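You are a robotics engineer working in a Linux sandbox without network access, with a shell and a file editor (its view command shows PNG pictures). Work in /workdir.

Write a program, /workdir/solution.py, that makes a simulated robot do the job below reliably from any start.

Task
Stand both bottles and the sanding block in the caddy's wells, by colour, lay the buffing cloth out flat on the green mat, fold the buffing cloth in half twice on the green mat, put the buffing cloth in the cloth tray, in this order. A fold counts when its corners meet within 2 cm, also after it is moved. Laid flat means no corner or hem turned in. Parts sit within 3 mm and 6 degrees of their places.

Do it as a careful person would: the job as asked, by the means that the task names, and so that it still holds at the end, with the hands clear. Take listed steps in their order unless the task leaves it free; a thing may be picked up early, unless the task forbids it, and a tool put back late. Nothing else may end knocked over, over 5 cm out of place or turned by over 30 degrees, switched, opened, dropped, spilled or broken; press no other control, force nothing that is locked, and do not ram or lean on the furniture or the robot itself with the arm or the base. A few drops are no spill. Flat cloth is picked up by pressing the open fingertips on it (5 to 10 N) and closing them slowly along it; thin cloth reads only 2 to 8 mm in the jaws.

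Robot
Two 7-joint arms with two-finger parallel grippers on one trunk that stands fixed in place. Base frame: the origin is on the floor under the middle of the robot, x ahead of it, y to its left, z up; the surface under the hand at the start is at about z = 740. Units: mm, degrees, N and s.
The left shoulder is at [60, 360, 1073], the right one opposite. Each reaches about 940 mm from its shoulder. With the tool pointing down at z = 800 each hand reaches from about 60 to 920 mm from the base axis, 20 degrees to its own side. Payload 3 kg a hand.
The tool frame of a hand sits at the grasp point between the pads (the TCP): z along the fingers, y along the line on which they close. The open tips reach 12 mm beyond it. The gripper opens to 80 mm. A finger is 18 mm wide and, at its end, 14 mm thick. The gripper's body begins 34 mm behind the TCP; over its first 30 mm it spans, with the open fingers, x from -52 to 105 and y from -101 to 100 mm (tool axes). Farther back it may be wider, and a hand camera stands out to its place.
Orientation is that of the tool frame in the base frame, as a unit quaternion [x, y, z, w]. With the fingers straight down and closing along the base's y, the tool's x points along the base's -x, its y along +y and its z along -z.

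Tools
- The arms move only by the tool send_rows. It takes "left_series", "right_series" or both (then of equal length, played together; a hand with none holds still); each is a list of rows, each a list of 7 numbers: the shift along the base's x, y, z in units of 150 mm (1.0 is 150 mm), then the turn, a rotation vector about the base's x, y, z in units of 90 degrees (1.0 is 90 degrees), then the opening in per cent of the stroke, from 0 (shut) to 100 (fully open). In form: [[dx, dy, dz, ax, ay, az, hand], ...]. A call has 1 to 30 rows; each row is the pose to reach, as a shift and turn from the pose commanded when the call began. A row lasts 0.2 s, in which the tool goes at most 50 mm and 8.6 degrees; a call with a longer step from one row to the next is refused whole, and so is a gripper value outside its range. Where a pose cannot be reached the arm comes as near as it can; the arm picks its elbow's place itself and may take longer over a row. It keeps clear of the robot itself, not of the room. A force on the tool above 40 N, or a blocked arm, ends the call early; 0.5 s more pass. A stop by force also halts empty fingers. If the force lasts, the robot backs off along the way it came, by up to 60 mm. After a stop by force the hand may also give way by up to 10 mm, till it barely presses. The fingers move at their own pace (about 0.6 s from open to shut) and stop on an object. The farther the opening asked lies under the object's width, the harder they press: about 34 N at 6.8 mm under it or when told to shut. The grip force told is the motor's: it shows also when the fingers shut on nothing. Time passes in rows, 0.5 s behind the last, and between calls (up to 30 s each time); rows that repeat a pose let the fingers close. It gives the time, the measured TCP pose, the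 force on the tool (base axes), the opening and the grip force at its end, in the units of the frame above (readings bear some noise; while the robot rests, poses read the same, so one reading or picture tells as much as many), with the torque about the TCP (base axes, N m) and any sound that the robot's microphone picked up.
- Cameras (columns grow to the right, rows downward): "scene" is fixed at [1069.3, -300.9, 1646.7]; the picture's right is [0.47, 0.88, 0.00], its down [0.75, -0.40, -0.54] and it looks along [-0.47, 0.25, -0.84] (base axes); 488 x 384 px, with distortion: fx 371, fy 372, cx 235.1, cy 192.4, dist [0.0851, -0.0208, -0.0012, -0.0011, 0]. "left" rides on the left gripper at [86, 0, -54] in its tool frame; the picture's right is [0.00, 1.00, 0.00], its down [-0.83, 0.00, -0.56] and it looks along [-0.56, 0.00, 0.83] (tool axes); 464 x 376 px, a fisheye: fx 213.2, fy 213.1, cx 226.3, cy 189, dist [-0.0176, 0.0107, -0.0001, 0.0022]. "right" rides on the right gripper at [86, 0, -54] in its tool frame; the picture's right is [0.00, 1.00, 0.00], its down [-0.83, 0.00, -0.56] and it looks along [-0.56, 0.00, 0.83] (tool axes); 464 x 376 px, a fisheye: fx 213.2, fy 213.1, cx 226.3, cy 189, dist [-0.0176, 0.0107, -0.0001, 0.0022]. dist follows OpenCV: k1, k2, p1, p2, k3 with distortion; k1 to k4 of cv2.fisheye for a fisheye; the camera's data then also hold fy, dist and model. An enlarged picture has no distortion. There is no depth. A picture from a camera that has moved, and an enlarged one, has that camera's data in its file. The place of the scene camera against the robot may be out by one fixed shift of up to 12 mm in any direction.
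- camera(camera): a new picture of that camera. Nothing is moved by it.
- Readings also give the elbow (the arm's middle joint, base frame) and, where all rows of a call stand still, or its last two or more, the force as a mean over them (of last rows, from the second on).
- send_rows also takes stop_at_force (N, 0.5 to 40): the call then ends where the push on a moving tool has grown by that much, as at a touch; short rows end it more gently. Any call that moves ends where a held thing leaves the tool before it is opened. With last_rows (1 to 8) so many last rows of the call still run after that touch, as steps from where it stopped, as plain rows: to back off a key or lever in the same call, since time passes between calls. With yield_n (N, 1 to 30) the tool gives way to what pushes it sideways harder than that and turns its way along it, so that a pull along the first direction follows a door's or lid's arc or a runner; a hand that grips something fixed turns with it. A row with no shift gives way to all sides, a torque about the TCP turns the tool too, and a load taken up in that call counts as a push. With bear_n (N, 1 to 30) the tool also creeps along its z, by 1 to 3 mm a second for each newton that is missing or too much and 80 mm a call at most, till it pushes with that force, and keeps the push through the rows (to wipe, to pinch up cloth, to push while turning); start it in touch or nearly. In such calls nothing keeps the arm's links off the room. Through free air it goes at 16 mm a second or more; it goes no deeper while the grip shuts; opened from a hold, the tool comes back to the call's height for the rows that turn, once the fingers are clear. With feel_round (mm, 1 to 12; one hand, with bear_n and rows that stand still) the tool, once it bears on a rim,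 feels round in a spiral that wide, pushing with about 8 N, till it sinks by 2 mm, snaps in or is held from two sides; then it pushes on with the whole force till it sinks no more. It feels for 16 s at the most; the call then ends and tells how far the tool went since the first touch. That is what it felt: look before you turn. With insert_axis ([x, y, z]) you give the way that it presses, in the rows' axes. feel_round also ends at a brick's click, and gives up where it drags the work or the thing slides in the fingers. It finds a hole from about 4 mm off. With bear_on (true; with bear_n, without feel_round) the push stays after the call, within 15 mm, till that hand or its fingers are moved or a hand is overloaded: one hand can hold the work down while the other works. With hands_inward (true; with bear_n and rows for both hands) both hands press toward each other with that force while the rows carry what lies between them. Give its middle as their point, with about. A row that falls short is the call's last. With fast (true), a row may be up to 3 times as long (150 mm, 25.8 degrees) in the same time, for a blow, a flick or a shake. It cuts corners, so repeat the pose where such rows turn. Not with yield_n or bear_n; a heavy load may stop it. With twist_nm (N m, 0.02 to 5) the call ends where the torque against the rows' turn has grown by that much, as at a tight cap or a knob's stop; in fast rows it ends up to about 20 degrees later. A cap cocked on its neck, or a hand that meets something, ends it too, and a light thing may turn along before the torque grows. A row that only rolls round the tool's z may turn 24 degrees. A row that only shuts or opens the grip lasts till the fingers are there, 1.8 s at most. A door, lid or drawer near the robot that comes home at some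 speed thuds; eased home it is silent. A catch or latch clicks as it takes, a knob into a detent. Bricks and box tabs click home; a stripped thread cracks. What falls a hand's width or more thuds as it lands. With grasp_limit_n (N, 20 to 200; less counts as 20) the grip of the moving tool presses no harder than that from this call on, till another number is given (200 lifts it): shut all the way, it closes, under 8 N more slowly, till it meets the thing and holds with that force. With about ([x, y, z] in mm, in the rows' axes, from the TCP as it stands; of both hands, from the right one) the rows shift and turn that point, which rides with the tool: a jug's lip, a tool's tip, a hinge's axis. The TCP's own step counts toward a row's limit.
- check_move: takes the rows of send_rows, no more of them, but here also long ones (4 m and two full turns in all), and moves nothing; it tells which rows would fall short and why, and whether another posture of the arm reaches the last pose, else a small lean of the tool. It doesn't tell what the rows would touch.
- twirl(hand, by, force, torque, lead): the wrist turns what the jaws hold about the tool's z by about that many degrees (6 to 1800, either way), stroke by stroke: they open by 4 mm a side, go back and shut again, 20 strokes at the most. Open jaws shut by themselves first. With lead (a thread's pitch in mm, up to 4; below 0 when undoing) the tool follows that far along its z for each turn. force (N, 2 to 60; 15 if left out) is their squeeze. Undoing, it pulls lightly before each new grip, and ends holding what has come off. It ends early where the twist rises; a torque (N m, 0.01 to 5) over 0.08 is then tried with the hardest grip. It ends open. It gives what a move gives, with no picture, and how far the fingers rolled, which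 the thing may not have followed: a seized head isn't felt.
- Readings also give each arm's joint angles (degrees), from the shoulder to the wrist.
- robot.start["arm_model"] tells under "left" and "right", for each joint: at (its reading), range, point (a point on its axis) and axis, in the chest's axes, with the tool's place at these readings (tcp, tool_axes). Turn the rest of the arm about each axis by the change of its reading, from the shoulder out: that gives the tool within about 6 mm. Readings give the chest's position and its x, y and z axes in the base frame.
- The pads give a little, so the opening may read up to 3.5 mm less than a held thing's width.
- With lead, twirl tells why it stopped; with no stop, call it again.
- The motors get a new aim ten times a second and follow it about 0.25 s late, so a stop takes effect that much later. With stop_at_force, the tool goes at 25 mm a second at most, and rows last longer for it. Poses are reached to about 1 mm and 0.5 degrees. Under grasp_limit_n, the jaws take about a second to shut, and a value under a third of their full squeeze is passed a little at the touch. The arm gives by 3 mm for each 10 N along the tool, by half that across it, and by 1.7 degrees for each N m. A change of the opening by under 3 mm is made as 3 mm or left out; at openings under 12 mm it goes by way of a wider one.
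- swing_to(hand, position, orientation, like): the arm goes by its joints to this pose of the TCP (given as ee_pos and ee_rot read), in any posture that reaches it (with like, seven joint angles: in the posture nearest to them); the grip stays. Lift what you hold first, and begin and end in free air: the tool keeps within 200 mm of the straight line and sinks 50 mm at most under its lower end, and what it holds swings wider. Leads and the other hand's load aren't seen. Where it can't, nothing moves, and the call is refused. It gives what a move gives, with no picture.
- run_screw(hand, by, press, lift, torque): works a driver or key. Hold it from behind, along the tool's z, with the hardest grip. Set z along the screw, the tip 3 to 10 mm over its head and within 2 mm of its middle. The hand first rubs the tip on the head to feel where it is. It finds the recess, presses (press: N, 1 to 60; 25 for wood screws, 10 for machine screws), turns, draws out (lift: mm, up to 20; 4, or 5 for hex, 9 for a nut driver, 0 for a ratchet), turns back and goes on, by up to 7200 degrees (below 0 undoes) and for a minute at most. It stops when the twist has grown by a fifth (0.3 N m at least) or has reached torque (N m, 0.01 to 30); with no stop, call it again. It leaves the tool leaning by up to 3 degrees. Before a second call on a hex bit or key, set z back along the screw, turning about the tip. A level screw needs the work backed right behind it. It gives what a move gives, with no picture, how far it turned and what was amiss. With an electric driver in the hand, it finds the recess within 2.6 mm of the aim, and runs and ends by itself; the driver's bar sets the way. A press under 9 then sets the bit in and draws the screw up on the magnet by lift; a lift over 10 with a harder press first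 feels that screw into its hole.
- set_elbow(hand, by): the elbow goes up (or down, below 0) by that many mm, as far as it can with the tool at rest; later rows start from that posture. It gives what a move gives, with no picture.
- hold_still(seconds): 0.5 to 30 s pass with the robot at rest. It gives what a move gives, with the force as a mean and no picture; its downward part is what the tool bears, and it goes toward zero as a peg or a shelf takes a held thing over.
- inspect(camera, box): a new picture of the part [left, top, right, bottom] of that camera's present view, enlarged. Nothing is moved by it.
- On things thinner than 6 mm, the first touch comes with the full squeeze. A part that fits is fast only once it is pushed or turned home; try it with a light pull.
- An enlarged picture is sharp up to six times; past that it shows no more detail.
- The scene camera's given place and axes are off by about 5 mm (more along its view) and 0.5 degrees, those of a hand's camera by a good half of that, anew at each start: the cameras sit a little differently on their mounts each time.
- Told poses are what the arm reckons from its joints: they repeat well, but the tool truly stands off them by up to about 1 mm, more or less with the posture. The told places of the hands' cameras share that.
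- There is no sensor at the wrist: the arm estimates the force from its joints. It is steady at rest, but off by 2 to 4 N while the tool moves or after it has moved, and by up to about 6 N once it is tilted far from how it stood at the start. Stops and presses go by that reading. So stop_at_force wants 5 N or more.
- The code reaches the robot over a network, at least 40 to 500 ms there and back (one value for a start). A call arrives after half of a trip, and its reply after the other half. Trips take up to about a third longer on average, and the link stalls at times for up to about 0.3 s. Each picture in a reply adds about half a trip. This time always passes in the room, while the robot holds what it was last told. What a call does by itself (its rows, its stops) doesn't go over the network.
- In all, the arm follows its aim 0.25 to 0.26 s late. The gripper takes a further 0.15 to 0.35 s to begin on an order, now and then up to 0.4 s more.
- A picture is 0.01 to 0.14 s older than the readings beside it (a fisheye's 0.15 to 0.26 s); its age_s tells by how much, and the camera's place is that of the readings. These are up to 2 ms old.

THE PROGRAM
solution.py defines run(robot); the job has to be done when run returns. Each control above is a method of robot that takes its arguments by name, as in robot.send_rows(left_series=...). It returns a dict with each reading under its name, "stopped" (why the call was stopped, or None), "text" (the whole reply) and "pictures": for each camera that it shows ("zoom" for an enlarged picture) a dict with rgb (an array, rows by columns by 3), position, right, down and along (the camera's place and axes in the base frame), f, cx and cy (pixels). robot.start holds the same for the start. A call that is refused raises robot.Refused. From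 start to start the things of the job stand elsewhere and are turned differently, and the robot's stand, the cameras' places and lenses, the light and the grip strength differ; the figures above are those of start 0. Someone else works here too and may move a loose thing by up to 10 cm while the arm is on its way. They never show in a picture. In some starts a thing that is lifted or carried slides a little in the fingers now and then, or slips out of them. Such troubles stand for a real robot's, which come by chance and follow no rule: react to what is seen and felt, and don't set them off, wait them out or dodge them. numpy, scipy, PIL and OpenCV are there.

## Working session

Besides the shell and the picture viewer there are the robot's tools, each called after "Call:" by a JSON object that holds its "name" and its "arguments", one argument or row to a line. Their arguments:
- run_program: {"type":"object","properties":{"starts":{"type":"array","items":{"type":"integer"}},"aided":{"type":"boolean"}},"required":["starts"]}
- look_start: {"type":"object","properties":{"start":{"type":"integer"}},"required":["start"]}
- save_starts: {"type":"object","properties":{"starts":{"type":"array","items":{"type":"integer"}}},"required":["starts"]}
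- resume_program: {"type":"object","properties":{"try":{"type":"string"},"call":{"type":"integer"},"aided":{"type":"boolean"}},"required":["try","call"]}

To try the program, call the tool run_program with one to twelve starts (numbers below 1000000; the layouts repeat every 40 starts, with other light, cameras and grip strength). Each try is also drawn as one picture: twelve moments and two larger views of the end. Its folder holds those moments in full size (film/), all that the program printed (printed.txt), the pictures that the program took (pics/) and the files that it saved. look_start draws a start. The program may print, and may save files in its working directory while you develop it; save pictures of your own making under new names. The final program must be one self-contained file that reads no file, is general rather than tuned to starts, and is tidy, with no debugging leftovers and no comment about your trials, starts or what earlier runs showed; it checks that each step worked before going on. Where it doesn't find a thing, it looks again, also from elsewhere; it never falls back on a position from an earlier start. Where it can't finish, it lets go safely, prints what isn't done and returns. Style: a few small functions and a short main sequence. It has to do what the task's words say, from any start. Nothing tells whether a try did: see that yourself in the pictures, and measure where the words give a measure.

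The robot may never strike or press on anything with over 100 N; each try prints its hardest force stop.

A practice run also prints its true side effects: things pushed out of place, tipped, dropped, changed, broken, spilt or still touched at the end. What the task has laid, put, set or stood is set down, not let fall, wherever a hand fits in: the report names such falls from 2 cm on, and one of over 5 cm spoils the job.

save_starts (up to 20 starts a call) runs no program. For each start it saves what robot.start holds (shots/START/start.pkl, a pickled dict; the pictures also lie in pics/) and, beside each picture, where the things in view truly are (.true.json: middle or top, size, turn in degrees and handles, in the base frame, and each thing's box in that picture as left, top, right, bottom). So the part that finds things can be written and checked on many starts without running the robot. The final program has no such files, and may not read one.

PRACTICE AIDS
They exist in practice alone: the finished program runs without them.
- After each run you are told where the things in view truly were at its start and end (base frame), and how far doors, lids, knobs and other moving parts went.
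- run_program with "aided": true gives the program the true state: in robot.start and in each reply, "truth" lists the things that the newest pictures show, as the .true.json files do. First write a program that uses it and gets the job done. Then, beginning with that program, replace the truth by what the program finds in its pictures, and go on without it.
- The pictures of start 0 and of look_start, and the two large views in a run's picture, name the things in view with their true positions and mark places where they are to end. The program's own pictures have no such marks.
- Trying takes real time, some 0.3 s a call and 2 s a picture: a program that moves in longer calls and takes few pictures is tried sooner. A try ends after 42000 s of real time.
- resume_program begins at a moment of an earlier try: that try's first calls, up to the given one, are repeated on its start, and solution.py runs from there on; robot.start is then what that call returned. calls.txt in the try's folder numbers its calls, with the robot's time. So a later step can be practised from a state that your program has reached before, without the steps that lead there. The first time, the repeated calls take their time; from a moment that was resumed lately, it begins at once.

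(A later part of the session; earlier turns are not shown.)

```bash
cd /workdir && cat src/f_spread.py
```

```text
# ---------------------------------------------------------------- spreading the cloth

TIP_GAP = 56.0          # opening for a pinch at a point of the outline
HEM_GAP, HEM_DEPTH = 36.0, 1.3      # scoop at a hem
END = 16                # from a corner to the middle of a scoop, along the hem
SPARE = 42              # the same for a whole hem: a grip would leave the corners curled
WIDTH = CLOTH - 2 * SPARE


class Hem:
    """A straight stretch of the outline that begins at a corner, with the two points at which it would be lifted."""

    def __init__(self, view, corner, k):
        side, length = corner.sides[k], corner.lengths[k]
        far = min(view.corners, key=lambda c: norm(c.tip - side[:int(CLOTH)][-1]))
        span = norm(far.tip - corner.tip)
        bulge = np.abs((side[:int(span) + 1] - corner.tip) @ left_of(unit(far.tip - corner.tip))).max()
        self.whole = CLOTH - 24 < span < CLOTH + 12 and bulge < 16
        length = int(span) if self.whole else min(length, int(CLOTH))
        self.holds = a, b = side[[SPARE, length - SPARE] if self.whole else [END, length - (END if length > 110 else 8)]]
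        self.tip = corner.tip
        self.middle, self.width, self.inward = (a + b) / 2, norm(b - a), left_of(unit(b - a)) * (1 - 2 * k)
        self.angle = 90 + wrap(heading(b - a) - 90, 180)
        self.facing = np.sign(-self.inward @ left_of(way(self.angle)))
        self.spots = pair_poses(self.middle + (HEM_GAP - SHY) * self.inward, MAT + 16, self.angle, self.width)
        light = corner.lights[k][8:max(length - 15, 25)].mean()
        self.likely = self.width > 74 and light > 0.885 and (corner.doubt < 60 or length > 200)
        self.cost = 0.6 * (CLOTH - length) + 1500 * max(0, 0.95 - light) + corner.doubt + (far.doubt if self.whole else 80)


def step_cost(mat, points):
    """What it costs to have fingertips slide where they could catch the mat's edge."""
    return np.interp(mat.inset(points), (-60, -42, 12, 28), (0, 40, 40, 0)).sum()


def hem_options(mat, view, obstacles):
    for hem in (Hem(view, corner, k) for corner in view.corners for k in (0, 1)):
        if hem.likely and (cost := strain(hem.spots, obstacles, True)) < 90:
            yield cost + hem.cost + step_cost(mat, hem.holds), hem


def trail_stations(centre, lead, angle, drag, width):
    """Lays a cloth that hangs by its hem, from the lower edge on. Dragging that edge unrolls what is tucked under it."""
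    return [pair_poses(centre + run * lead, MAT + z, angle, width) for run, z in
            ((-150 - drag, 320), (-150 - drag, 285), (-125 - drag, 255), (112, 22))]


def overhang(mat, centre, angle, size):
    """How far a rectangle of cloth would stick out over the mat's edge; below zero it lies within."""
    return -mat.inset(put(box_body(*size, 0, 0), [*centre, 0, angle])[:, :2]).min()


def easiest_lay(lays, width, obstacles):
    return min(((cost + sum(strain(s, obstacles) for s in trail_stations(*lay, width)[::3]), lay) for cost, lay in lays), key=first)


def next_hem_cost(mat, obstacles, centre, out):
    """How hard it would be to take the hem on one side of a cloth that lies open round a point."""
    hem, angle = centre + HALF * out, 90 + wrap(heading(out), 180)
    aside = np.abs(mat.local(put(box_body(CLOTH, CLOTH, 0, 0), [*centre, 0, angle])[:, :2])[:, 1]).max()
    return (2 * strain(pair_poses(hem - 50 * out, MAT + 16, angle, WIDTH), obstacles, True) + max(0, aside - 200)
            + step_cost(mat, [hem + s * WIDTH / 2 * way(angle) for s in (1, -1)]) + 0.1 * norm(centre - mat.centre))


def square_lays(mat, hem):
    """Ways to lay the cloth out on the mat by a whole hem, the same side up."""
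    for angle, u, v, drag in itertools.product(mat.angle + np.arange(30, 151, 15), (0, -15, -30), (-35, 0, 35), (10, 35, 70)):
        if 40 < angle < 140:
            cost = np.interp(overhang(mat, mat.at(u, v), angle, (CLOTH, CLOTH)), (-40, -10, 10, 100), (0, 25, 130, 300))
            yield cost + 0.5 * (70 - drag), (mat.at(u, v), hem.facing * left_of(way(angle)), angle, drag)


def turning_lays(mat, obstacles):
    """Ways to lay the cloth by a whole hem so that the opposite hem can be taken next."""
    for angle, u, v in itertools.product(mat.angle + np.array([75, 90, 105]), (0, -15, -110, -140), (-50, -25, 0, 25, 50)):
        yield next_hem_cost(mat, obstacles, mat.at(u, v), way(angle + 90)), (mat.at(u, v), way(angle - 90), angle, 70)


def slanting_lays(mat, obstacles, hem):
    """Ways to lay the cloth by part of a hem so that the held corner's other hem, which hangs straight, can be taken next."""
    for angle, u, v in itertools.product((38, 52, 128, 142), (0, -50, -100, -140), (-40, 0, 40)):
        out = way(angle) * np.sign((hem.holds[0] - hem.middle) @ way(hem.angle))
        cost = next_hem_cost(mat, obstacles, mat.at(u, v), out)
        for side in (1, -1):
            yield cost + 40 * (side != hem.facing), (mat.at(u, v) + (HALF - norm(hem.tip - hem.middle)) * out, side * left_of(way(angle)), angle, 25)


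def trail_by_hem(rig, hem, centre, lead, angle, drag):
    """Scoops up a hem at two points, lifts the cloth clear and lays it down again."""
    lift = [pair_poses(hem.middle + 60 * hem.inward, MAT + 150, hem.angle, hem.width),
            *swing(hem.middle + 90 * hem.inward, hem.angle, centre - (150 + drag) * lead, angle, MAT + 320, hem.width)]
    return (scoop(rig, hem.spots, hem.inward, HEM_DEPTH, HEM_GAP) and carry(rig, lift, step=35, hold=5)
            and carry(rig, trail_stations(centre, lead, angle, drag, hem.width)[1:]))


def lane_cost(mat, obstacles, centre, angle):
    """How hard it would be to take the hems that may show once the cloth is drawn out along a line."""
    cost = 2 * max(0, np.abs(mat.local([centre + s * 200 * way(angle) for s in (1, -1)])[:, 1]).max() - 185)
    for side, (run, slant, length, chance) in itertools.product((1, -1), ((-190, 45, 130, 0.6), (190, 165, CLOTH, 0.3))):
        along = way(angle + side * slant)
        middle = centre + run * way(angle) + length / 2 * along
        spots = pair_poses(middle, MAT + 16, 90 + wrap(heading(along) - 90, 180), length - 40, gap=HEM_GAP)
        cost += chance * (min(120, strain(spots, obstacles, True)) + step_cost(mat, [q[:2] for q in spots.values()]) / 2)
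    return cost + 0.1 * norm(centre - mat.centre)


def tip_options(mat, view, obstacles, lane, variant):
    """Ways to lift the cloth by one point of its outline and to draw it along a lane, so that its farthest corner
    trails behind. The variants differ in how it is pinched and how it is turned as it hangs."""
    lead = way(lane[1])
    start = lane[0] - 210 * lead
    for c, hand, flip in itertools.product(view.corners, HANDS, (0, 180)):
        turn = flip + 90 * (variant % 2)
        xy = c.tip + (np.clip(20 / np.tan(np.radians(c.sharpness / 2)), 20, 35) if variant % 2 else 22) * c.inward
        yaw = yaw_for(hand, xy, heading(c.inward) + turn)
        cost, spot = min(((awkwardness(hand, q, obstacles) + norm(q[4:6]), q) for q in
                          (resting(pose(xy, 0, yaw, tilt * way(yaw), TIP_GAP), MAT) for tilt in (0, 20, -20))), key=first)
        top = pose(start, MAT + 440, yaw_for(hand, lane[0], heading(-lead) + turn + 55 * (variant // 2 % 3)), gap=0)
        path = [changed(spot, xy=xy + 60 * c.inward, z=MAT + 260, gap=0), top, changed(top, z=top[2] - 45),
                changed(top, xy=start + 50 * lead, z=top[2] - 85), changed(top, xy=start + 390 * lead, z=MAT + 35)]
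        cost += sum(strain({hand: q, OTHER[hand]: parked(OTHER[hand])}, obstacles) for q in path[1::3]) + step_cost(mat, [xy])
        yield cost - norm(c.tip - view.centre) + max(0, c.sharpness - 90) - 300 * np.mean(c.light), (hand, spot, path)


def trail_by_tip(rig, hand, spot, path):
    stations = [{hand: q} for q in path]
    return pinch(rig, {hand: spot}, 10) and carry(rig, stations[:2], step=45, hold=5) and carry(rig, stations[2:])


def lies_flat(mat, view):
    return Quad(view.outline).matches(CLOTH, CLOTH, 14) and np.mean(mat.inset(view.plan.points[view.mask.ravel(), :2]) > 0) > 0.965


def spread_cloth(rig, mat, tray, obstacles):
    """Lifts and lays the cloth till it lies flat on the mat. Returns its sides."""
    lanes = sorted(((mat.at(u, v), mat.angle + turn) for u in (0, -60, -120, -170) for v in (-50, 0, 50)
                    for turn in (0, 30, -30, 60, -60, 90, -90)), key=lambda lane: lane_cost(mat, obstacles, *lane))
    missed, by_tip, by_hem, by_whole = [], 0, 0, 0

    def penalty(xy):
        return 400 * sum(norm(xy[:2] - m[:2]) < 35 for m in missed)

    for attempt in range(ROUNDS):
        view = find_cloth(rig, mat, tray)
        dbg(rig, 'top', view)
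        if lies_flat(mat, view):
            return Quad(view.outline)
        cost, hem = min(((c + penalty(h.middle), h) for c, h in hem_options(mat, view, obstacles)), key=first, default=(np.inf, None))
        by_hem += 1
        if cost > 330 + 5 * attempt or by_hem > (8 if view.area > 0.8 * CLOTH ** 2 else 3):
            lane = lanes[by_tip % 3]
            hand, spot, path = min(tip_options(mat, view, obstacles, lane, by_tip), key=lambda o: o[0] + penalty(o[1][1]))[1]
            log('  -> tip', '.', mat.local(lane[0]).round(), round(lane[1] - mat.angle))
            done, place, by_tip, by_hem, by_whole = trail_by_tip(rig, hand, spot, path), spot, by_tip + 1, 0, 0
        else:
            by_whole = (by_whole + 1) % 4 if hem.whole else 0
            lays = turning_lays(mat, obstacles) if by_whole else slanting_lays(mat, obstacles, hem)
            if by_whole % 2:
                lays = itertools.chain(square_lays(mat, hem), ((c + (600 if hem.facing > 0 else 80), lay) for c, lay in lays))
            c2, lay = easiest_lay(lays, hem.width, obstacles)
            log('  ->', ('slant', 'SQUARE', 'turn', 'SQUARE')[by_whole], f'{cost:.0f}w{hem.width:.0f}', hem.middle.round(), round(hem.angle), round(c2), mat.local(lay[0]).round(), round(heading(lay[1])), round(lay[2]), lay[3])
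            done, place = trail_by_hem(rig, hem, *lay), hem.middle
        if done:
            let_go(rig, [h for h in HANDS if rig.aim[h][6] < 1])
        missed = [] if done else missed + [place]
        put_down(rig, mat)
    raise Failed('the cloth does not lie flat')
ROUNDS = 9


ROUNDS = 9
```

```bash
cd /workdir && cat src/g_fold.py dev/q.py dev/dbg.py dev/k1.py dev/k6.py
```

```text
# ---------------------------------------------------------------- folding and stowing the cloth

MIDDLE_GAP = 56.0       # opening for the pinch along the first crease
END_GAP, END_DEPTH, END_WIDTH = 36.0, 2.8, 116.0    # scoop at the end of the once folded cloth
STACK_GAP, STACK_DEPTH = 50.0, 5.0                  # scoop at the four corners of the twice folded cloth


def end_spots(middle, inward):
    return pair_poses(middle + (END_GAP - SHY) * inward, MAT + 18, heading(inward) + 90, END_WIDTH)


def drape_stations(centre, angle, width):
    """Lays a cloth that hangs by its middle line; the crease ends toward the robot."""
    lead = left_of(way(angle))
    return [pair_poses(centre - 102 * lead, MAT + 145, angle, width),
            pair_poses(centre + 70 * lead, MAT + 24, angle, width, -20 * lead)]


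def drape_cost(mat, obstacles, centre, angle, width):
    inward = way(angle) * np.sign(way(angle)[0])
    return (3 * max(0, 14 + overhang(mat, centre, angle, (CLOTH, HALF))) + sum(strain(s, obstacles) for s in drape_stations(centre, angle, width))
            + strain({h: changed(q, z=MAT + 40) for h, q in end_spots(centre - (HALF - 12) * inward, inward).items()},
                     obstacles, True))


def fold_once(rig, mat, sheet, obstacles):
    """Pinches the flat cloth along its middle line, lifts it so that its halves hang together, and lays it down."""
    right, left = sheet.middles[[0, 2]]
    middle, facing, width = (left + right) / 2, heading(left - right), norm(left - right) - 30
    centre, angle = min(((mat.at(u, v), a) for u in range(-60, 1, 15) for v in range(-30, 31, 15)
                         for a in (35, 45, 55, 65, 115, 125, 135, 145)), key=lambda p: drape_cost(mat, obstacles, *p, width))
    log('fold once', mat.local(centre).round(), angle, round(drape_cost(mat, obstacles, centre, angle, width)))
    spots = pair_poses(middle, MAT, facing, width, gap=MIDDLE_GAP)
    for hand, q in spots.items():
        spots[hand] = min((resting(changed(q, lean=-tilt * way(q[3])), MAT) for tilt in (0, 12, -12, 24, -22, 36)),
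                          key=lambda p: awkwardness(hand, p, obstacles) + 0.3 * norm(p[4:6]))
    rig.top_ids = corners(rig)[:, 0] > middle[0]  # DBG
    if not pinch(rig, spots, 2):
        return False
    return (carry(rig, swing(middle, facing, centre - 102 * left_of(way(angle)), angle, MAT + 180, width), hold=3)
            and carry(rig, drape_stations(centre, angle, width), step=25))


def hem_shortfalls(rig, mat, ends, across):
    """By how much the upper hem of the once folded cloth falls short of the lower one, at its two ends."""
    middle, hand = ends.mean(0), nearer_hand(ends.mean(0))
    q = pose(middle, MAT + 200, easy_yaw(hand, middle) - 110 * SIDE[hand])
    for _ in range(3):
        q[:2] += middle + 100 * across - (q[:3] + tool_rot(leaned_out(hand, q)).apply(LENS))[:2]
        q[:2] -= max(0, norm(q[:2] - SHOULDER[hand][:2]) - 830) * outward(hand, q)
    make_way(rig, hand)
    rig.move({hand: [changed(rig.aim[hand], z=max(rig.aim[hand][2], 950)), q]}, hold=1)
    cams = [picture(rig, hand, put(box_body(130, 80, 0, 10), [*(end + 50 * unit(middle - end) - 20 * across), MAT, heading(end - middle)]))
            for end in ends]
    C = corners(rig); pickle.dump((cams, ends, across, C, rig.top_ids, rig.mat_dbg), open(f'h{rig.robot.calls}.pkl', 'wb'))  # DBG
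    D = [min(C[rig.top_ids ^ True, :2], key=lambda c: norm(c - e)) - min(C[rig.top_ids, :2], key=lambda c: norm(c - e)) for e in ends]
    log('  short', [(round(d @ across), round(d @ left_of(across))) for d in D], (C[:, 2] - 743).astype(int).tolist(), 'call', rig.robot.calls)
    return np.array([d @ across for d in D])


def even_out(rig, mat, strip):
    """Slides the upper layer of the once folded cloth with two fingertips till its hem lies on the lower one."""
    i = max(range(4), key=lambda i: strip.middles[i][0] - 9 * norm(strip.middles[i] - strip.centre))
    ends = strip.corners[[i, (i + 1) % 4]]
    along = unit(ends[1] - ends[0])
    across = -left_of(along)
    short = hem_shortfalls(rig, mat, ends, across) + 1
    if np.abs(short).max() < 5:
        return True
    skew = (short[1] - short[0]) / CLOTH
    spots = {h: resting(leaned_out(h, q, 695), MAT) for h, q in
             pair_poses(strip.centre + 25 * across, MAT + 16, heading(along), 210).items()}
    if touch_down(rig, spots, 5):
        shifts = {h: (short.mean() + SIDE[h] * 105 * skew) * across - 100 * skew * along for h in HANDS}
        rig.read = rig.robot.send_rows(**{h + '_series': [[*(t * shifts[h] / 150).tolist(), 0, 0, 0, 0, 0]
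                                                          for t in np.linspace(0, 1, 9)[1:]] for h in HANDS})
    rig.move({h: [changed(rig.measured(h, 0), z=MAT + 60), changed(rig.measured(h, 30), z=MAT + 120)] for h in HANDS}, step=25)
    return False


def seen_near(rig, hand, mat, xy):
    """The points of cloth round a place on the mat, as the camera of a holding hand shows them."""
    plan = Plan(picture(rig, hand), xy, 70, MAT + 3, 0.7)
    mask = ndimage.binary_opening(cloth_mask(plan, mat), iterations=2)
    dbg_near(rig, plan, mask)
    return plan.points[mask.ravel(), :2]


def layer_missed(rig, hand, mat, xy):
    """Whether cloth still lies at a place from which all layers should have been lifted."""
    return (np.linalg.norm(seen_near(rig, hand, mat, xy) - xy, axis=1) < 12).sum() > 150


def zigzag(start, angle, steps):
    return [pair_poses(start + run * way(angle - 90), MAT + z, angle, END_WIDTH) for run, z in steps]


def stack_spots(hand, tip, inward):
    xy = tip + (STACK_GAP - SHY) * inward
    return [pose(xy, MAT + 17, yaw_for(hand, xy, heading(inward) + turn), gap=0) for turn in (90, -90)]


def zigzag_cost(mat, obstacles, start, angle, open_hand, tray_hand):
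    lead, out = way(angle - 90), SIDE[open_hand] * way(angle)
    inset = mat.inset(put(box_body(HALF, HALF, 0, 0), [*(start + 85 * lead), 0, angle])[:, :2]).min()
    stack = stack_spots(tray_hand, start + HALF / 2 * out, unit(lead - out))
    return (0.05 * max(0, 50 - inset) ** 2 + 0.05 * abs(angle - 90) + easiest(tray_hand, stack, obstacles)[0]
            + sum(strain(s, obstacles) for s in zigzag(start, angle, ((0, 310), (205, 135), (40, 24)))))


def fold_again(rig, mat, strip, obstacles, tray_hand):
    """Lifts the once folded cloth by its near end, lays half of it away from the robot and the other half
    back on top, onto the lower corners as they are seen. Returns where the four corners meet, or None."""
    i = min(range(4), key=lambda i: strip.middles[i][0] - 9 * norm(strip.middles[i] - strip.centre))
    inward = unit(strip.centre - strip.middles[i])
    facing, grip = heading(inward) + 90, strip.middles[i] + (END_GAP - SHY) * inward
    hand = 'left' if inward[1] < 0 else 'right'
    start, angle = min(((mat.at(u, v), a) for u in (-150, -130, -110, -90) for v in range(-80, 81, 40)
                        for a in range(50, 131, 20)), key=lambda p: zigzag_cost(mat, obstacles, *p, hand, tray_hand))
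    log('fold again', mat.local(start).round(), angle, round(zigzag_cost(mat, obstacles, start, angle, hand, tray_hand)))
    if not (scoop(rig, end_spots(strip.middles[i], inward), inward, END_DEPTH, END_GAP)
            and carry(rig, zigzag(grip, facing, [(20, 55)]), step=20, hold=1)):
        return None
    if layer_missed(rig, hand, mat, strip.middles[i] + 14 * inward + SIDE[hand] * 60 * way(facing)):
        carry(rig, zigzag(grip, facing, [(0, 24)]), step=20)
        return None
    lead, out = way(angle - 90), SIDE[hand] * way(angle)
    if not (carry(rig, zigzag(grip, facing, [(70, 165)]) + swing(grip + 90 * inward, facing, start - 30 * lead, angle, MAT + 310, END_WIDTH), hold=4)
            and carry(rig, zigzag(start, angle, ((-30, 282), (205, 135), (165, 112), (115, 78))), step=22, hold=1)):
        return None
    corner = start + 8 * lead + HALF / 2 * out
    for run, z in ((55, 44), (LANDING, 25)):
        points = seen_near(rig, hand, mat, corner) - corner
        if len(points):
            points = points[np.linalg.norm(points - points[np.argmax(points @ (out - lead))], axis=1) < 30]
            corner = corner + np.percentile(points @ lead, 1) * lead + np.percentile(points @ out, 99) * out
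        aside = (corner - start) @ out - END_WIDTH / 2 - 14
        turned_to = angle - SIDE[hand] * np.degrees(aside / HALF)
        hold = corner + run * way(turned_to - 90) - SIDE[hand] * (END_WIDTH / 2 + 6) * way(turned_to)
        log('  corner', corner.round(1), round((corner - start) @ lead, 1), round(aside, 1))
        if not carry(rig, [pair_poses(hold, MAT + z, turned_to, END_WIDTH, (44 - z) / 2 * lead)], step=15, hold=1):
            return None
    return corner
LANDING = 28


def tray_stations(hand, tray, side, obstacles):
    """The cost and the poses of the easiest way to lay the hanging cloth along a diagonal of the tray.
    side: the hand's yaw against the way in which it draws."""
    options = []
    for turn in (45, 135, 225, 315):
        lead = way(tray.angle + turn)
        q = pose(tray.centre, 0, yaw_for(hand, tray.centre, tray.angle + turn + side), gap=0)
        path = [changed(q, xy=q[:2] + run * lead, z=MAT + z) for run, z in ((-150, 245), (-114, 240), (-114, 195), (74, 28))]
        path[-1] = tipped(path[-1], -15 * lead)
        options.append((sum(strain({hand: p}, obstacles) for p in path), [{hand: p} for p in path]))
    return min(options, key=lambda o: o[0])


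def stow(rig, hand, mat, tray, square, corner, obstacles):
    """Takes the folded cloth by its four corners and lays it in the tray. Returns the tray as last seen, or None."""
    tip = min(square.corners, key=lambda c: norm(c - corner))
    inward = unit(square.centre - tip)
    tip = tip + ((square.outline - tip) @ inward).min() * inward
    spot = min(stack_spots(hand, tip, inward), key=lambda q: awkwardness(hand, changed(q, xy=tip + 20 * inward), obstacles)
               + tray_stations(hand, tray, q[3] - heading(-inward), obstacles)[0])
    lift = [{hand: changed(spot, xy=spot[:2] + run * inward, z=MAT + z)} for run, z in ((0, 26), (20, 65), (70, 165), (85, 240))]
    if not (scoop(rig, {hand: spot}, inward, STACK_DEPTH, STACK_GAP) and carry(rig, lift[1:2], step=20, hold=1)):
        return None
    if layer_missed(rig, hand, mat, tip + 20 * inward):
        carry(rig, lift[:1], step=20)
        return None
    if not carry(rig, lift[2:]):
        return None
    for _ in range(3):
        _, stations = tray_stations(hand, tray, spot[3] - heading(-inward), obstacles)
        if not carry(rig, stations[:1], hold=2):
            return None
        seen = find_sheet([picture(rig, hand)], 'blue', TRAY_SIZE, TRAY_RIM - 6)
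        log('  tray', tray.centre.round(), seen and seen.centre.round())
        if not seen or norm(seen.centre - tray.centre) + abs(wrap(seen.angle - tray.angle, 90)) < 14:
            break
        tray = seen
    return tray if carry(rig, stations[1:2], hold=3) and carry(rig, stations[2:], step=20) else None

def begin(robot,m=None):
    robot=Spy(robot); rig=Rig(robot); robot.rig=rig
    t=truth(robot.start,'green mat'); mat=Rect(t['top'],t['yaw'],t['size']) if t else Rect((609,-15),0,(370,390)); rig.mat_dbg=(mat.centre,mat.angle,mat.size)
    return rig,mat
def fake_obstacles(rig,mat,tray):
    T=rig.robot.T; parts=make_parts(); sd=-np.sign(mat.local(tray.centre)[1]); caddy=np.array([*mat.at(-70*sd,270*sd),BENCH,mat.angle+90+90*sd])
    P=[put(p.shape.skin,p.seat(caddy)) for p in parts]+[put(p.shape.skin,[*T[p.name]['centre'][:2],BENCH,T[p.name]['yaw']]) for p in parts if p.name in T]
    P.append([[*tray.at(*p),TRAY_RIM] for t in np.linspace(-105,105,15) for e in (-105,105) for p in ((t,e),(e,t))])
    return np.vstack(P)
def folds(rig,mat,tray,sheet,obs):
    res=[]; A='left' if mat.local(tray.centre)[1]>0 else 'right'
    if sheet is not None:
        ok=fold_once(rig,mat,sheet,obs)
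        if ok: let_go(rig,HANDS)
        put_down(rig,mat)
    for k in range(4):
        v=see_cloth(rig,mat,mat.centre); dbg(rig,'top',v); strip=Quad(v.outline)
        if not strip.matches(152,298,24): return 'no strip'
        if k==3 or even_out(rig,mat,strip): break
    c=fold_again(rig,mat,strip,obs,A)
    if c is not None: let_go(rig,HANDS,60)
    put_down(rig,mat)
    v=see_cloth(rig,mat,mat.at(-40,0),190); dbg(rig,'top',v); sq=Quad(v.outline); res.append(spread_of(rig))
    if c is None or not sq.matches(150,150,25): return 'no square',res
    t=stow(rig,A,mat,tray,sq,c,obs)
    if t: let_go(rig,[A],40)
    put_down(rig,mat)
    v=see_cloth(rig,mat,t.centre if t else mat.centre,150); dbg(rig,'top',v); Quad(v.outline); res.append(spread_of(rig))
    return 'stowed' if t else 'not stowed',res


import pickle, time
_n = [0]
_T0 = time.time()
def log(*a):
    with open('log.txt', 'a') as f: print(*a, file=f)
def truth(r, name, key=None):
    for t in r.get('truth', []):
        if t['name'] == name and (key is None or key in t): return t
def dbg(rig, name, view=None):
    _n[0] += 1; n = f'd{_n[0]:02d}_{name}'
    if view is None:
        c = np.mean([rig.pos(h) for h in HANDS if rig.aim[h][6] < 1] or [np.array([650, 0, 800])], 0)
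        r = rig.robot.inspect(camera='scene', box=_box(rig, put(box_body(340, 340, 742, c[2] + 30), [c[0], c[1], 0, 0])))
        cv2.imwrite(n + '.png', r['pictures']['zoom']['rgb'][:, :, ::-1]); t = truth(r, 'buffing cloth')
    else:
        t = rig.__dict__.get('truth_cloth')
        pickle.dump((view.plan.cam, t, view.plan.origin + view.plan.x.shape[0] * view.plan.grain / 2, rig.__dict__.get('mat_dbg')), open(n + '.pkl', 'wb'))
    log(n, 't', rig.read['t'], 'call', rig.robot.calls, [rig.opening(h) for h in HANDS], t and np.array(t['own_corners']).astype(int).tolist(), t and t['lies_open'])
def _box(rig, pts):
    uv = project(rig.robot.start['pictures']['scene'], pts)
    return [int(v) for v in (*np.clip(uv.min(0), 0, [450, 350]), *np.clip(uv.max(0), 30, [488, 384]))]
class Spy:
    """counts calls, logs stops, keeps the truth"""
    def __init__(s, robot):
        s._r = robot; s.start = robot.start; s.Refused = robot.Refused; s.calls = 0; s.rig = None; s.T = {}; s.keep(robot.start)
        if 'scene' not in s.start.get('pictures', {}) or 'left' not in s.start['pictures'] or 'right' not in s.start['pictures']:
            s.start = dict(s.start); s.start['pictures'] = {}
            for c in ('scene', 'left', 'right'):
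                r = robot.camera(camera=c); s.start['pictures'][c] = r['pictures'][c]; s.calls += 1
                s.start['truth'] = s.start.get('truth', []) + r.get('truth', [])
            if 'left_ee_pos' not in s.start:
                r = robot.hold_still(seconds=0.5); s.calls += 1
                s.start.update({k: v for k, v in r.items() if k not in ('pictures', 'truth')})
    def keep(s, r):
        for t in r.get('truth', []): s.T[t['name'] + ('_top' if 'top' in t else '')] = t
    def __getattr__(s, name):
        f = getattr(s._r, name)
        def g(**kw):
            r = f(**kw); s.calls += 1
            if r.get('stopped'): log('  STOP call', s.calls, r["stopped"][:230])
            if name == 'send_rows':
                extra = [l for l in r['text'].split('\n') if not l.startswith(('t:', 'left_', 'right_', 'chest', 'left joints', 'right joints', 'stop'))]
                if extra: log('  call', s.calls, ' | '.join(extra)[:260])
            if s.rig is not None and truth(r, 'buffing cloth'): s.rig.truth_cloth = truth(r, 'buffing cloth')
            s.last = r; s.keep(r)
            return r
        return g
def dbg_pic(rig, name):
    _n[0] += 1; n = f'p{_n[0]:02d}_{name}'
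    (k, cam), = rig.robot.last['pictures'].items()
    pickle.dump((cam, dict(rig.robot.T), {k: v for k, v in rig.read.items() if k not in ('pictures', 'truth')}, dict(rig.mount)), open(n + '.pkl', 'wb'))
    log(n, 't', rig.read['t'], 'call', rig.robot.calls, [rig.read[h + '_joint angles'] for h in HANDS if rig.pos(h)[2] < 1100])
def snap(rig, hand, name, half=60):
    _n[0] += 1; n = f'd{_n[0]:02d}_{name}'
    cam = picture(rig, hand, put(box_body(2*half, 2*half, -half, half/2), [*rig.pos(hand), rig.aim[hand][3]]) if half else None)
    cv2.imwrite(n + '.png', cam['rgb'][::-1, ::-1, ::-1]); t = truth(rig.robot.last, 'buffing cloth')
    log(n, 'call', rig.robot.calls, [rig.opening(h) for h in HANDS], [rig.pos(h).round().tolist() for h in HANDS], t and np.array(t['own_corners']).astype(int).tolist())
def corners(rig):
    return np.array(rig.robot.T['buffing cloth']['own_corners'])
def dbg_near(rig, plan, mask):
    _n[0] += 1; n = f'd{_n[0]:02d}_near'; im = plan.rgb[:, :, ::-1].copy()
    im[mask & ~ndimage.binary_erosion(mask)] = 255
    t = truth(rig.robot.last, 'buffing cloth')
    for k in (t['own_corners'] if t else []): cv2.circle(im, tuple(((np.array(k[:2]) - plan.origin) / plan.grain).astype(int).tolist()), 2, (255, 0, 255), 1)
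    cv2.circle(im, (100, 100), 17, (255, 255, 0), 1)
    cv2.imwrite(n + '.png', im); log(n, 'call', rig.robot.calls, [rig.opening(h) for h in HANDS], t and np.array(t['own_corners']).astype(int).tolist())
def spread_of(rig):
    if 'buffing cloth' not in rig.robot.T: return None
    C = corners(rig); D = C[:, None] - C; return round(float(np.linalg.norm(D[..., :2], axis=2).max())), round(float(np.linalg.norm(D, axis=2).max()))

def run(robot):
    robot=Spy(robot); rig=Rig(robot); robot.rig=rig
    mat,tray=survey(rig); obs=fake_obstacles(rig,mat,tray)
    for h in HANDS: mat=measure_mat(rig,h,mat)
    rig.mat_dbg=(mat.centre,mat.angle,mat.size); log('true mat',robot.T['green mat_top'])
    try: print(folds(rig,mat,tray,spread_cloth(rig,mat,tray,obs),obs))
    except Failed as e: print(e)
    log('real',round(time.time()-_T0))

def run(robot):
    robot=Spy(robot); rig=Rig(robot); robot.rig=rig
    mat,tray=survey(rig); obs=rig.obstacles=fake_obstacles(rig,mat,tray)
    for h in HANDS: mat=measure_mat(rig,h,mat)
    rig.mat_dbg=(mat.centre,mat.angle,mat.size)
    try: spread_cloth(rig,mat,tray,obs); print('flat')
    except Failed as e: print(e)
    log('real',round(time.time()-_T0))
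```

```bash
cd /workdir && cat src/c1_partsee.py src/c2_parts.py
```

```text
# ---------------------------------------------------------------- seeing the caddy and its parts

WELL_FLOOR, WELL_RIM = BENCH + 8, BENCH + 28
PLATE = box_body(190, 72, 0, 8)
ELBOW_IN = 40           # the elbow is swung toward the mat, away from what stands beyond the caddy


class Shape:
    """One way in which a part can rest: its coloured body, and its convex pieces with 1 for the coloured ones.
    A fallen part has its top toward its own x."""

    def __init__(self, body, pieces=None, fallen=False):
        self.body, self.pieces, self.fallen = body, pieces or [(body, 1)], fallen
        self.size, self.top = np.ptp(body, axis=0), max(p[:, 2].max() for p, _ in self.pieces)
        self.round = len(body) > 8 and not fallen
        if len(body) > 8:
            self.skin = np.vstack([p[1::4] for p, _ in self.pieces] + [body[::6]])
        else:
            self.skin = np.array([(2 * a + b) / 3 for a in body[1::2] for b in body[1::2]])


class Part:
    """A thing for the caddy, with its well's place along the caddy and that well's sleeve."""

    def __init__(self, name, colour, shapes, well, sleeve):
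        self.name, self.colour, self.shapes, self.well = name, colour, shapes, well
        self.sleeve = sleeve + [well, 0, 0]
        self.shape, self.place, self.dropped = shapes[0], None, False

    def seat(self, caddy):
        return np.array([*(caddy[:2] + self.well * way(caddy[3])), WELL_FLOOR, caddy[3]])


def bottle(name, colour, width, label, shoulder, well):
    def lying(points):
        return points[:, ::-1] + [-shoulder / 2, 0, width / 2]

    body = round_body(width, 1, shoulder)
    pieces = [(round_body(width, 0, 31), 1), (round_body(width, 31, label), 0),
              (round_body(width, label, shoulder), 1), (round_body(22, shoulder + 8, shoulder + 24), 0)]
    shapes = [Shape(body, pieces), Shape(lying(body), [(lying(p), c) for p, c in pieces], True)]
    return Part(name, colour, shapes, well, round_body(width + 9.8, 8, 28))


def make_parts():
    block = [Shape(box_body(49.5, 29.5, 0, 46)), Shape(box_body(46, 49.5, 0, 30), fallen=True)]
    return [Part('sanding block', 'yellow', block, -58, box_body(59, 39, 8, 28)),
            bottle('sealant bottle', 'red', 34, 59, 68, 4), bottle('polish bottle', 'green', 44, 64, 76, 62)]


def likeness(cam, mask, pieces):
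    """How well a colour's mask agrees with pieces that are put in their places, from 0 to 1."""
    drawn, near = np.zeros((2, *mask.shape), np.uint8)
    for distance, points, shade in sorted(((norm(p.mean(0) - cam['position']), p, c) for p, c in pieces),
                                          key=lambda e: -e[0]):
        hull = cv2.convexHull(np.clip(project(cam, points), -999, 999).round().astype(np.int32))
        cv2.fillConvexPoly(drawn, hull, shade)
        cv2.polylines(cv2.fillConvexPoly(near, hull, 1), [hull], True, 1, int(12 * cam['f'] / distance) + 1)
    seen = mask & near
    cross = cv2.getStructuringElement(cv2.MORPH_CROSS, (3, 3))
    return float(np.prod([(a & cv2.dilate(b, cross)).sum() / max(a.sum(), 1) for a, b in ((seen, drawn), (drawn, seen))]))


def peaks(image, apart, least):
    """The cells of an image's local maxima, the highest first."""
    cells = zip(*np.nonzero((image == ndimage.maximum_filter(image, apart)) & (image > least)))
    return sorted(cells, key=lambda cell: -image[cell])


def fit_part(cam, mask, shape, guess):
    """The likeness and the place of a part's shape, fitted from a guess."""
    place = fit([(cam, mask, shape.body)], guess, (16, 10, 6, 3))[0]
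    return likeness(cam, mask, [(put(p, place), c) for p, c in shape.pieces]), place


def spot_part(cam, part, caddy):
    """Notes where and how a part rests on the bench. Tells whether it was found."""
    mask = colour_mask(cam['rgb'], part.colour)
    plan = Plan(cam, caddy, 450, BENCH + 0.6 * part.shapes[0].size[2], 2.0)
    patches = ndimage.binary_fill_holes(colour_mask(plan.rgb, part.colour) & plan.seen).astype(np.uint8)
    patches &= 1 - cv2.dilate(cv2.erode(patches, np.ones((35, 35))), np.ones((55, 55)))
    patches = ndimage.binary_opening(patches).astype(np.float32)
    blobs = cv2.GaussianBlur(patches, (0, 0), 9) - cv2.GaussianBlur(patches, (0, 0), 20)
    spots = plan.place([cell[::-1] for cell in peaks(blobs, 15, 0.05)])
    best = 0.5
    for shape in part.shapes:
        if best > 0.6 and not part.dropped:
            break
        turns = (0,) if shape.round else range(0, 360 if len(shape.pieces) > 1 else 180, 45)
        foot = shape.pieces[0][0][:, 0].mean()
        for xy, turn in itertools.product(sorted(spots, key=lambda s: norm(s - caddy[:2]))[:6], turns):
            score, place = fit_part(cam, mask, shape, [*(xy - foot * way(turn)), BENCH, turn])
            score -= max(0, norm(place[:2] - caddy[:2]) - 280) / 700
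            if score > best and norm(place[:2] - part.seat(caddy)[:2]) > 35:
                best, part.shape, part.place = score, shape, place
    log('  ', part.name, part.place is not None and part.place.round(1), round(best, 2), part.shape.fallen)
    return best > 0.5


def spot_clutter(cam, caddy, mat):
    """Points over the large dark things beyond the caddy, and a fence before the rest of the bench."""
    plan = Plan(cam, caddy, 480, BENCH, 4.0)
    dark = ndimage.binary_closing(colour_mask(plan.rgb, 'dark') & plan.seen, iterations=2)
    dark = ndimage.binary_dilation(ndimage.binary_opening(dark, iterations=5), iterations=12, mask=dark)
    dark = ndimage.binary_dilation(dark, iterations=2)
    border = plan.points[(dark & ~ndimage.binary_erosion(dark)).ravel()][::3]
    beyond = mat.axes[1] * np.sign(mat.local(caddy[:2])[1])
    border = border[(border[:, :2] - caddy[:2]) @ beyond > 150]
    fence = [[*(caddy[:2] + u * mat.axes[0] + 305 * beyond), z] for u in range(-480, 481, 40) for z in (900, 1000, 1100)]
    return np.vstack([border + [0, 0, z] for z in (40, 85, 130)] + [fence])


def caddy_views(cams, parts):
    bodies = [('dark', PLATE)] + [(p.colour, p.sleeve) for p in parts]
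    return [(cam, colour_mask(cam['rgb'], colour), body) for cam in cams for colour, body in bodies]


def spot_caddy(cam, parts, around):
    """The place of the dark plate that bears the coloured wells, or None."""
    plan = Plan(cam, around, 280, WELL_FLOOR, 3.0)
    cover = plan.seen * np.maximum(colour_mask(plan.rgb, 'dark'),
                                   0.6 * np.max([colour_mask(plan.rgb, p.colour) for p in parts], 0))
    cells = np.stack(np.mgrid[-40:41, -40:41][::-1], -1) * plan.grain
    scores = []
    for turn in range(0, 180, 6):
        inset = Rect((0, 0), turn, np.ptp(PLATE, axis=0)[:2]).inset(cells)
        plate, margin = inset > 0, (inset < -4) & (inset > -20)
        scores.append(cv2.filter2D(cover, -1, plate / plate.sum() - margin / margin.sum()))
    guesses = [[*plan.place(cell[::-1])[0], BENCH, 6 * np.argmax([s[cell] for s in scores]) + flip]
               for cell in peaks(np.max(scores, 0), 41, 0)[:4] for flip in (0, 180)]
    views = caddy_views([cam], parts)
    place, share, _ = max((fit(views, guess) for guess in guesses), key=lambda f: f[1], default=(None, 0, None))
    log('caddy', place.round(1), round(share, 2), np.max(scores).round(2))
    return place if share > 0.25 else None


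def look_over_parts(rig, hand, centre, attempt):
    """A wide picture of the bench round a point; each attempt takes it from another place."""
    out = outward(hand, centre)
    target = centre + (20, 90, -70)[attempt % 3] * out + (0, 60, -60)[attempt % 3] * left_of(out)
    rig.move({hand: [changed(rig.aim[hand], z=max(rig.aim[hand][2], 1050)),
                     view_pose([*target, BENCH], 530, heading(out))]}, hold=1)
    rig.settle(hand, ELBOW_IN)
    return picture(rig, hand, put(box_body(620, 520, 0, 0), [*centre, BENCH, heading(out)]) if attempt < 3 else None)


def look_closely(rig, hand, place, body, turn=0, lean=0, distance=280):
    out = outward(hand, place)
    q = view_pose([*place[:2], WELL_RIM], distance, heading(out) - SIDE[hand] * turn, lean * out)
    rig.move({hand: [q]}, hold=2)
    return picture(rig, hand, put(body, place))


def calibrate(rig, hand, parts, caddy):
    """Views the empty caddy from three sides, which tells how the camera sits on the hand."""
    cams = [look_closely(rig, hand, caddy, box_body(220, 100, 0, 30), *view)
            for view in ((150, 28, 260), (80, 10, 220), (0, 0, 280))]
    place, share, mount = fit(caddy_views(cams, parts), caddy, (12, 6, 3, 2), with_mount=True)
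    log('calibrated', place.round(1), round(share, 2), mount.round(2))
    if share > 0.6:
        rig.mount[hand] += mount
    return share > 0.6


def check_caddy(rig, hand, parts, caddy):
    """A close look at the caddy. Returns its exact place and the parts that are not in their wells."""
    def seated(part):
        mask, sleeve = colour_mask(cam['rgb'], part.colour), [(put(part.sleeve, caddy), 1)]
        home, perched = (likeness(cam, mask, sleeve + [(put(p + [0, 0, z], part.seat(caddy)), c)
                                                       for p, c in part.shapes[0].pieces]) for z in (0, 20))
        log('   seated?', part.name, round(home, 2), round(perched, 2), round(likeness(cam, mask, sleeve), 2))
        return home > max(0.5, perched - 0.05, likeness(cam, mask, sleeve))

    cam = look_closely(rig, hand, caddy, box_body(220, 100, 0, 100), 70, 10)
    dbg_pic(rig, 'close')
    caddy = fit(caddy_views([cam], parts), caddy)[0]
    loose = [p for p in parts if not seated(p)]
    caddy = fit(caddy_views([cam], loose), caddy, (4, 2))[0]
    log('close', caddy.round(1), rig.robot.T.get('polishing caddy', {}).get('centre'))
    for part in set(parts) - set(loose):
        part.shape, part.place = part.shapes[0], part.seat(caddy)
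    return caddy, loose


def find_block_top(rig, hand, part):
    """Looks round a block that has fallen for the face with the lettering, which is its top."""
    out = heading(outward(hand, part.place))
    first = wrap(SIDE[hand] * (out - part.place[3]) + 45 + 45, 90) - 45
    cams = [look_closely(rig, hand, part.place, box_body(80, 80, 0, 50), turn, 0, 190) for turn in (first, first + 180)]
    dbg_pic(rig, 'blocktop')
    views = [(cam, colour_mask(cam['rgb'], part.colour)) for cam in cams]
    on_end = Shape(box_body(46, 29.5, 0, 49.5), fallen=True)
    (place, _, _), shape = max(((fit([(*v, s.body) for v in views], part.place + [0, 0, 0, turn]), s)
                                for s in part.shapes + [on_end] for turn in (0, 90)), key=lambda f: f[0][1])
    grid = np.stack(np.mgrid[-0.35:0.35:30j, -0.35:0.35:30j], -1).reshape(-1, 2)
    ink = {}
    for axis, sign, turn in ((2, 1, None), (0, 1, 0), (1, 1, 90), (0, -1, 180), (1, -1, 270)):
        face = put((np.insert(grid, axis, sign / 2, 1) + [0, 0, 0.5]) * shape.size, place)
        normal = face.mean(0) - put(shape.body, place).mean(0)
        cam = max(cams, key=lambda c: unit(c['position'] - face.mean(0)) @ normal)
        shade = ndimage.map_coordinates(cam['rgb'][..., 0].astype(float), project(cam, face).T[::-1], order=1)
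        ink[turn] = np.mean(shade < 0.62 * np.median(shade))
    turn = max(ink, key=ink.get)
    log('ink', {k: round(float(v), 3) for k, v in ink.items()}, shape.size, place.round())
    if ink[turn] < 0.02:
        part.shape, part.place = Shape(shape.body, fallen=True), place
    elif turn is None:
        part.shape, part.place = part.shapes[0], place
    else:
        part.shape, part.place = on_end if shape.top > 40 else shape, place + [0, 0, 0, turn]


# ---------------------------------------------------------------- filling the caddy

PLAY = 22.0             # by which the open fingers are wider than a part
SLIDE = 21.0            # room under a carried part, which may slide in the fingers


def holding(hand, shape, place, yaw, tilt, depth):
    """The pose that holds a part at a place; the fingers tilt about the line on which they close."""
    width = shape.size[1 if shape.round or abs(wrap(yaw - place[3], 180)) < 45 else 0]
    return pose(place, place[2] + shape.top - depth, yaw_for(hand, place, yaw), tilt * way(yaw), width + PLAY)


def easiest(hand, poses, obstacles):
    return min(((awkwardness(hand, q, obstacles), q) for q in poses), key=lambda e: e[0])


def best_grasp(hand, part, seat, obstacles):
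    """The cost and the two poses of the best way to take a part and to seat it."""
    shape, options = part.shape, []
    grips = [(range(0, 360, 15), d) for d in (28, 21)] if shape.round else [((0, 180), 9), ((90, 270), 9)]
    for tilt in (0, -12, 12, -24, 24, -36, 36, -45, -54):
        if options and min(o[0] for o in options) < abs(tilt) / 3:
            break
        for rank, (turns, depth) in enumerate(grips):
            (to_take, take), (to_give, give) = (
                easiest(hand, [holding(hand, shape, p, p[3] + turn, tilt, depth) for turn in turns], obstacles)
                for p in (part.place, seat))
            options.append((to_take + to_give + abs(tilt) / 3 + 8 * rank, take, give))
    return min(options, key=lambda o: o[0])


def surroundings(part, parts, caddy, clutter, seated=()):
    """Points over all that stands round a part, with some of the others thought of as seated."""
    others = [p for p in parts if p is not part]
    return np.vstack([clutter] + [put(p.sleeve[1::2], caddy) for p in others]
                     + [put(p.shape.skin, p.seat(caddy) if p in seated else p.place) for p in others])


def next_part(hand, parts, loose, caddy, clutter):
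    """Picks the order that leaves the hand most room. Returns its first part with its cost and poses."""
    orders = [[(p, frozenset(order[:i])) for i, p in enumerate(order)] for order in itertools.permutations(loose)]
    plans = {(p, done): best_grasp(hand, p, p.seat(caddy), surroundings(p, parts, caddy, clutter, done))
             for p, done in set(itertools.chain(*orders))}
    order = min(orders, key=lambda steps: sum(plans[s][0] for s in steps))
    log('order', [(s[0].name, round(plans[s][0])) for s in order])
    return (order[0][0], *plans[order[0]])


def grips(rig, hand, q):
    """Whether the fingers press on a thing as wide as the one that a pose was made for."""
    return abs(rig.opening(hand) + 1 - (q[6] - PLAY)) < 5 and rig.read[hand + '_gripper_force'] > 8


def take_part(rig, hand, part, q):
    """Hovers over a part, makes sure that it is still there, and grips it."""
    rig.move({hand: [changed(q, z=BENCH + 290), changed(q, z=BENCH + 180)]})
    if not rig.move({hand: [changed(q, z=BENCH + part.shape.top + 28)]}, hold=2, exact=True, stop_at_force=12):
        cam = picture(rig, hand)
        score, place = fit_part(cam, colour_mask(cam['rgb'], part.colour), part.shape, part.place)
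        turn = 0 if part.shape.round else place[3] - part.place[3]
        log('hover', part.name, (place - part.place).round(1), round(score, 2), q.round())
        dbg_pic(rig, 'hover')
        q = changed(q, xy=put(q[:3] - part.place[:3], [*place[:3], turn])[:2], yaw=q[3] + turn,
                    lean=q[4:6] @ way(q[3]) * way(q[3] + turn))
        if (score > 0.5 and norm(place[:2] - part.place[:2]) < 14
                and not rig.move({hand: [q]}, step=20, exact=True, stop_at_force=10)):
            rig.grip([hand], [q[6] - PLAY + 4, 0, 0])
            log('grip', rig.opening(hand), rig.read[hand + '_gripper_force'], rig.pos(hand))
            if grips(rig, hand, q):
                return True
            rig.grip([hand], [q[6]])
    rig.rise(hand, BENCH + 180)
    return False


def carry_way(start, goal, vias, obstacles):
    """Poses that carry an upright part by way of some points, no higher than what is in the way calls for."""
    corners = np.array([start[:2], *vias, goal[:2]])
    run = np.r_[0, np.cumsum(np.linalg.norm(np.diff(corners, axis=0), axis=1))]
    tilt, foot = goal[4:6] @ way(goal[3]), min(start[2], goal[2])
    path, lifts = [], []
    for t in np.linspace(0, 1, 3 + int(max(abs(goal[3] - start[3]) / 7, run[-1] / 22))):
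        yaw = start[3] + t * (goal[3] - start[3])
        q = pose([np.interp(t * run[-1], run, c) for c in corners.T], foot, yaw, tilt * way(yaw), 0)
        lift = max([BENCH, *obstacles[np.linalg.norm(obstacles[:, :2] - q[:2], axis=1) < 42, 2]]) - BENCH + SLIDE
        while lift < 130 and clearance(changed(q, z=foot + lift, gap=goal[6] - PLAY), obstacles) < 9:
            lift += 12
        path.append(q)
        lifts.append(min(lift, 150))
    lifts[0], lifts[-1] = max(lifts[0], start[2] - foot), max(lifts[-1], WELL_RIM - BENCH + SLIDE)
    return [changed(q, z=foot + lift) for q, lift in zip(path, ndimage.maximum_filter1d(lifts, 3))]


def lower_part(rig, hand, goal):
    """Lowers the held part till it stands, feeling for the hole if it meets a rim. Tells whether it went down."""
    def height():
        return rig.pos(hand)[2] - goal[2]

    if rig.move({hand: [changed(goal, z=goal[2] + 20 + SLIDE, gap=0)]}, step=20, exact=True) or not grips(rig, hand, goal):
        return False
    rig.move({hand: [changed(goal, z=goal[2] - 2, gap=0)]}, step=5, exact=True, stop_at_force=8)
    log('seat', (rig.pos(hand) - goal[:3]).round(1), rig.read[hand + '_ft_force'])
    for _ in range(2):
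        if 3 < height() < 19 and grips(rig, hand, goal):
            rig.move({hand: [changed(rig.measured(hand, 0), z=goal[2] - 1)]}, step=3, exact=True, stop_at_force=10)
            log('pushed', (rig.pos(hand) - goal[:3]).round(1))
    if 13 < height() < 26 and grips(rig, hand, goal):
        rig.grip([hand], [0] * 3, bear_n=10, feel_round=6, insert_axis=[0, 0, -1])
        log('felt', (rig.pos(hand) - goal[:3]).round(1))
    return height() <= 13


def release_part(rig, hand):
    rig.grip([hand], [min(rig.opening(hand) + 16, 80)])
    rig.rise(hand, max(rig.pos(hand)[2], BENCH + 170))


def seat_part(rig, hand, part, take, give, beside, obstacles):
    """Takes a part into its well from the side; one that will not go in is stood back on the bench."""
    if not take_part(rig, hand, part, take):
        return
    start, gate = rig.aim[hand], give[:2] + 75 * beside
    detour = 90 * left_of(unit(gate - start[:2]))
    path = min((carry_way(start, give, vias, obstacles) for vias in
                ([], [gate], *([(start[:2] + gate) / 2 + k * detour, gate] for k in (-1, 1)))),
               key=lambda poses: sum(q[2] - start[2] + 10 for q in poses))
    stopped = rig.move({hand: path}, step=28, exact=True)
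    log('carried', [int(q[2] - start[2]) for q in path], rig.opening(hand))
    if (stopped or not lower_part(rig, hand, give)) and grips(rig, hand, give):
        reached = np.argmin([norm(q[:2] - rig.pos(hand)[:2]) for q in path])
        rig.move({hand: [changed(q, z=q[2] + 10) for q in path[reached::-1]]}, step=28, exact=True)
        rig.move({hand: [start]}, step=5, exact=True, stop_at_force=8)
    part.dropped |= not grips(rig, hand, give)
    release_part(rig, hand)


def stand_up(rig, hand, part, obstacles):
    """Takes a fallen part near its top, turns it upright and sets it down."""
    shape, place = part.shape, part.place
    reach = shape.size[0] / 2 - 9
    xy, low, high = place[:2] + reach * way(place[3]), max(shape.top / 2, shape.top - 9 - 20 * (len(shape.pieces) > 1)), shape.size[0] - 9
    spots = [xy] + [xy + 60 * way(a) for a in range(0, 360, 60)]
    options = []
    for flip, tilt in itertools.product((1, -1), (10, 20, 28, 36, 45)):
        yaw, gap = place[3] + 90 - 90 * flip, shape.size[1] + PLAY
        after = flip * min(90 - tilt, 62 if high < 50 else 80)
        take = pose(xy, BENCH + low, yaw_for(hand, xy, yaw), -flip * tilt * way(yaw), gap)
        cost, give = easiest(hand, [pose(s, BENCH + high + 1, yaw_for(hand, s, a), after * way(a), gap)
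                                    for s in spots if np.linalg.norm(obstacles[:, :2] - s, axis=1).min() > 55 or s is xy
                                    for a in heading(flip * outward(hand, s)) + np.arange(-60, 61, 20)], obstacles)
        options.append((cost + awkwardness(hand, take, obstacles) + 0.3 * abs(after) + 90 - tilt - abs(after), take, give))
    cost, take, give = min(options, key=lambda o: o[0])
    log('stand up', round(cost), take.round(), give.round())
    if cost < 300 and take_part(rig, hand, part, take):
        take = rig.aim[hand]
        tilts = np.linspace(take[4:6] @ way(take[3]), give[4:6] @ way(give[3]), 20)
        path = [changed(q, z=BENCH + 210, lean=t * way(q[3]), gap=0) for q, t in zip(np.linspace(take, give, 20), tilts)]
        if not rig.move({hand: path + [changed(give, z=give[2] + 70, gap=0)]}, exact=True):
            rig.move({hand: [changed(give, z=give[2] - 3, gap=0)]}, step=5, exact=True, stop_at_force=6)
        log('stood', rig.pos(hand) - give[:3])
        release_part(rig, hand)


def fill_caddy(rig, mat, tray):
    """Stands the three parts in their wells. Returns points all over the filled caddy."""
    side = -np.sign(mat.local(tray.centre)[1])
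    hand, around = 'left' if side > 0 else 'right', mat.at(0, side * 310)
    parts = make_parts()
    loose, misses, calibrated = parts, 0, False
    for attempt in range(16):
        cam = look_over_parts(rig, hand, around, misses)
        dbg_pic(rig, 'wide')
        caddy = spot_caddy(cam, parts, around)
        misses += 1
        if misses > 7:
            break
        if caddy is None:
            continue
        around = (mat.at(0, side * 330) + caddy[:2]) / 2
        if not calibrated:
            calibrated = calibrate(rig, hand, parts, caddy)
            cam = remounted(cam, rig.mount[hand])
        caddy, loose = check_caddy(rig, hand, parts, caddy)
        sleeves = np.vstack([put(p.sleeve[1::2], caddy) for p in parts])
        if not loose:
            return np.vstack([put(p.shape.skin, p.place) for p in parts] + [sleeves])
        if not all(spot_part(cam, p, caddy) for p in loose):
            continue
        misses, clutter = 0, spot_clutter(cam, caddy, mat)
        if parts[0] in loose and parts[0].dropped:
            find_block_top(rig, hand, parts[0])
        rig.settle(hand, ELBOW_IN)
        fallen, upright = ([p for p in loose if p.shape.fallen == state] for state in (True, False))
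        part, cost, take, give = next_part(hand, parts, upright, caddy, clutter) if upright else [np.inf] * 4
        if fallen and cost > 100:
            part = fallen[attempt % len(fallen)]
        obstacles = np.vstack([surroundings(part, parts, caddy, clutter), sleeves])
        if part.shape.fallen:
            stand_up(rig, hand, part, obstacles)
        else:
            seat_part(rig, hand, part, take, give, side * mat.axes[1], obstacles)
    raise Failed('not in the caddy: ' + ', '.join(p.name for p in loose))
```

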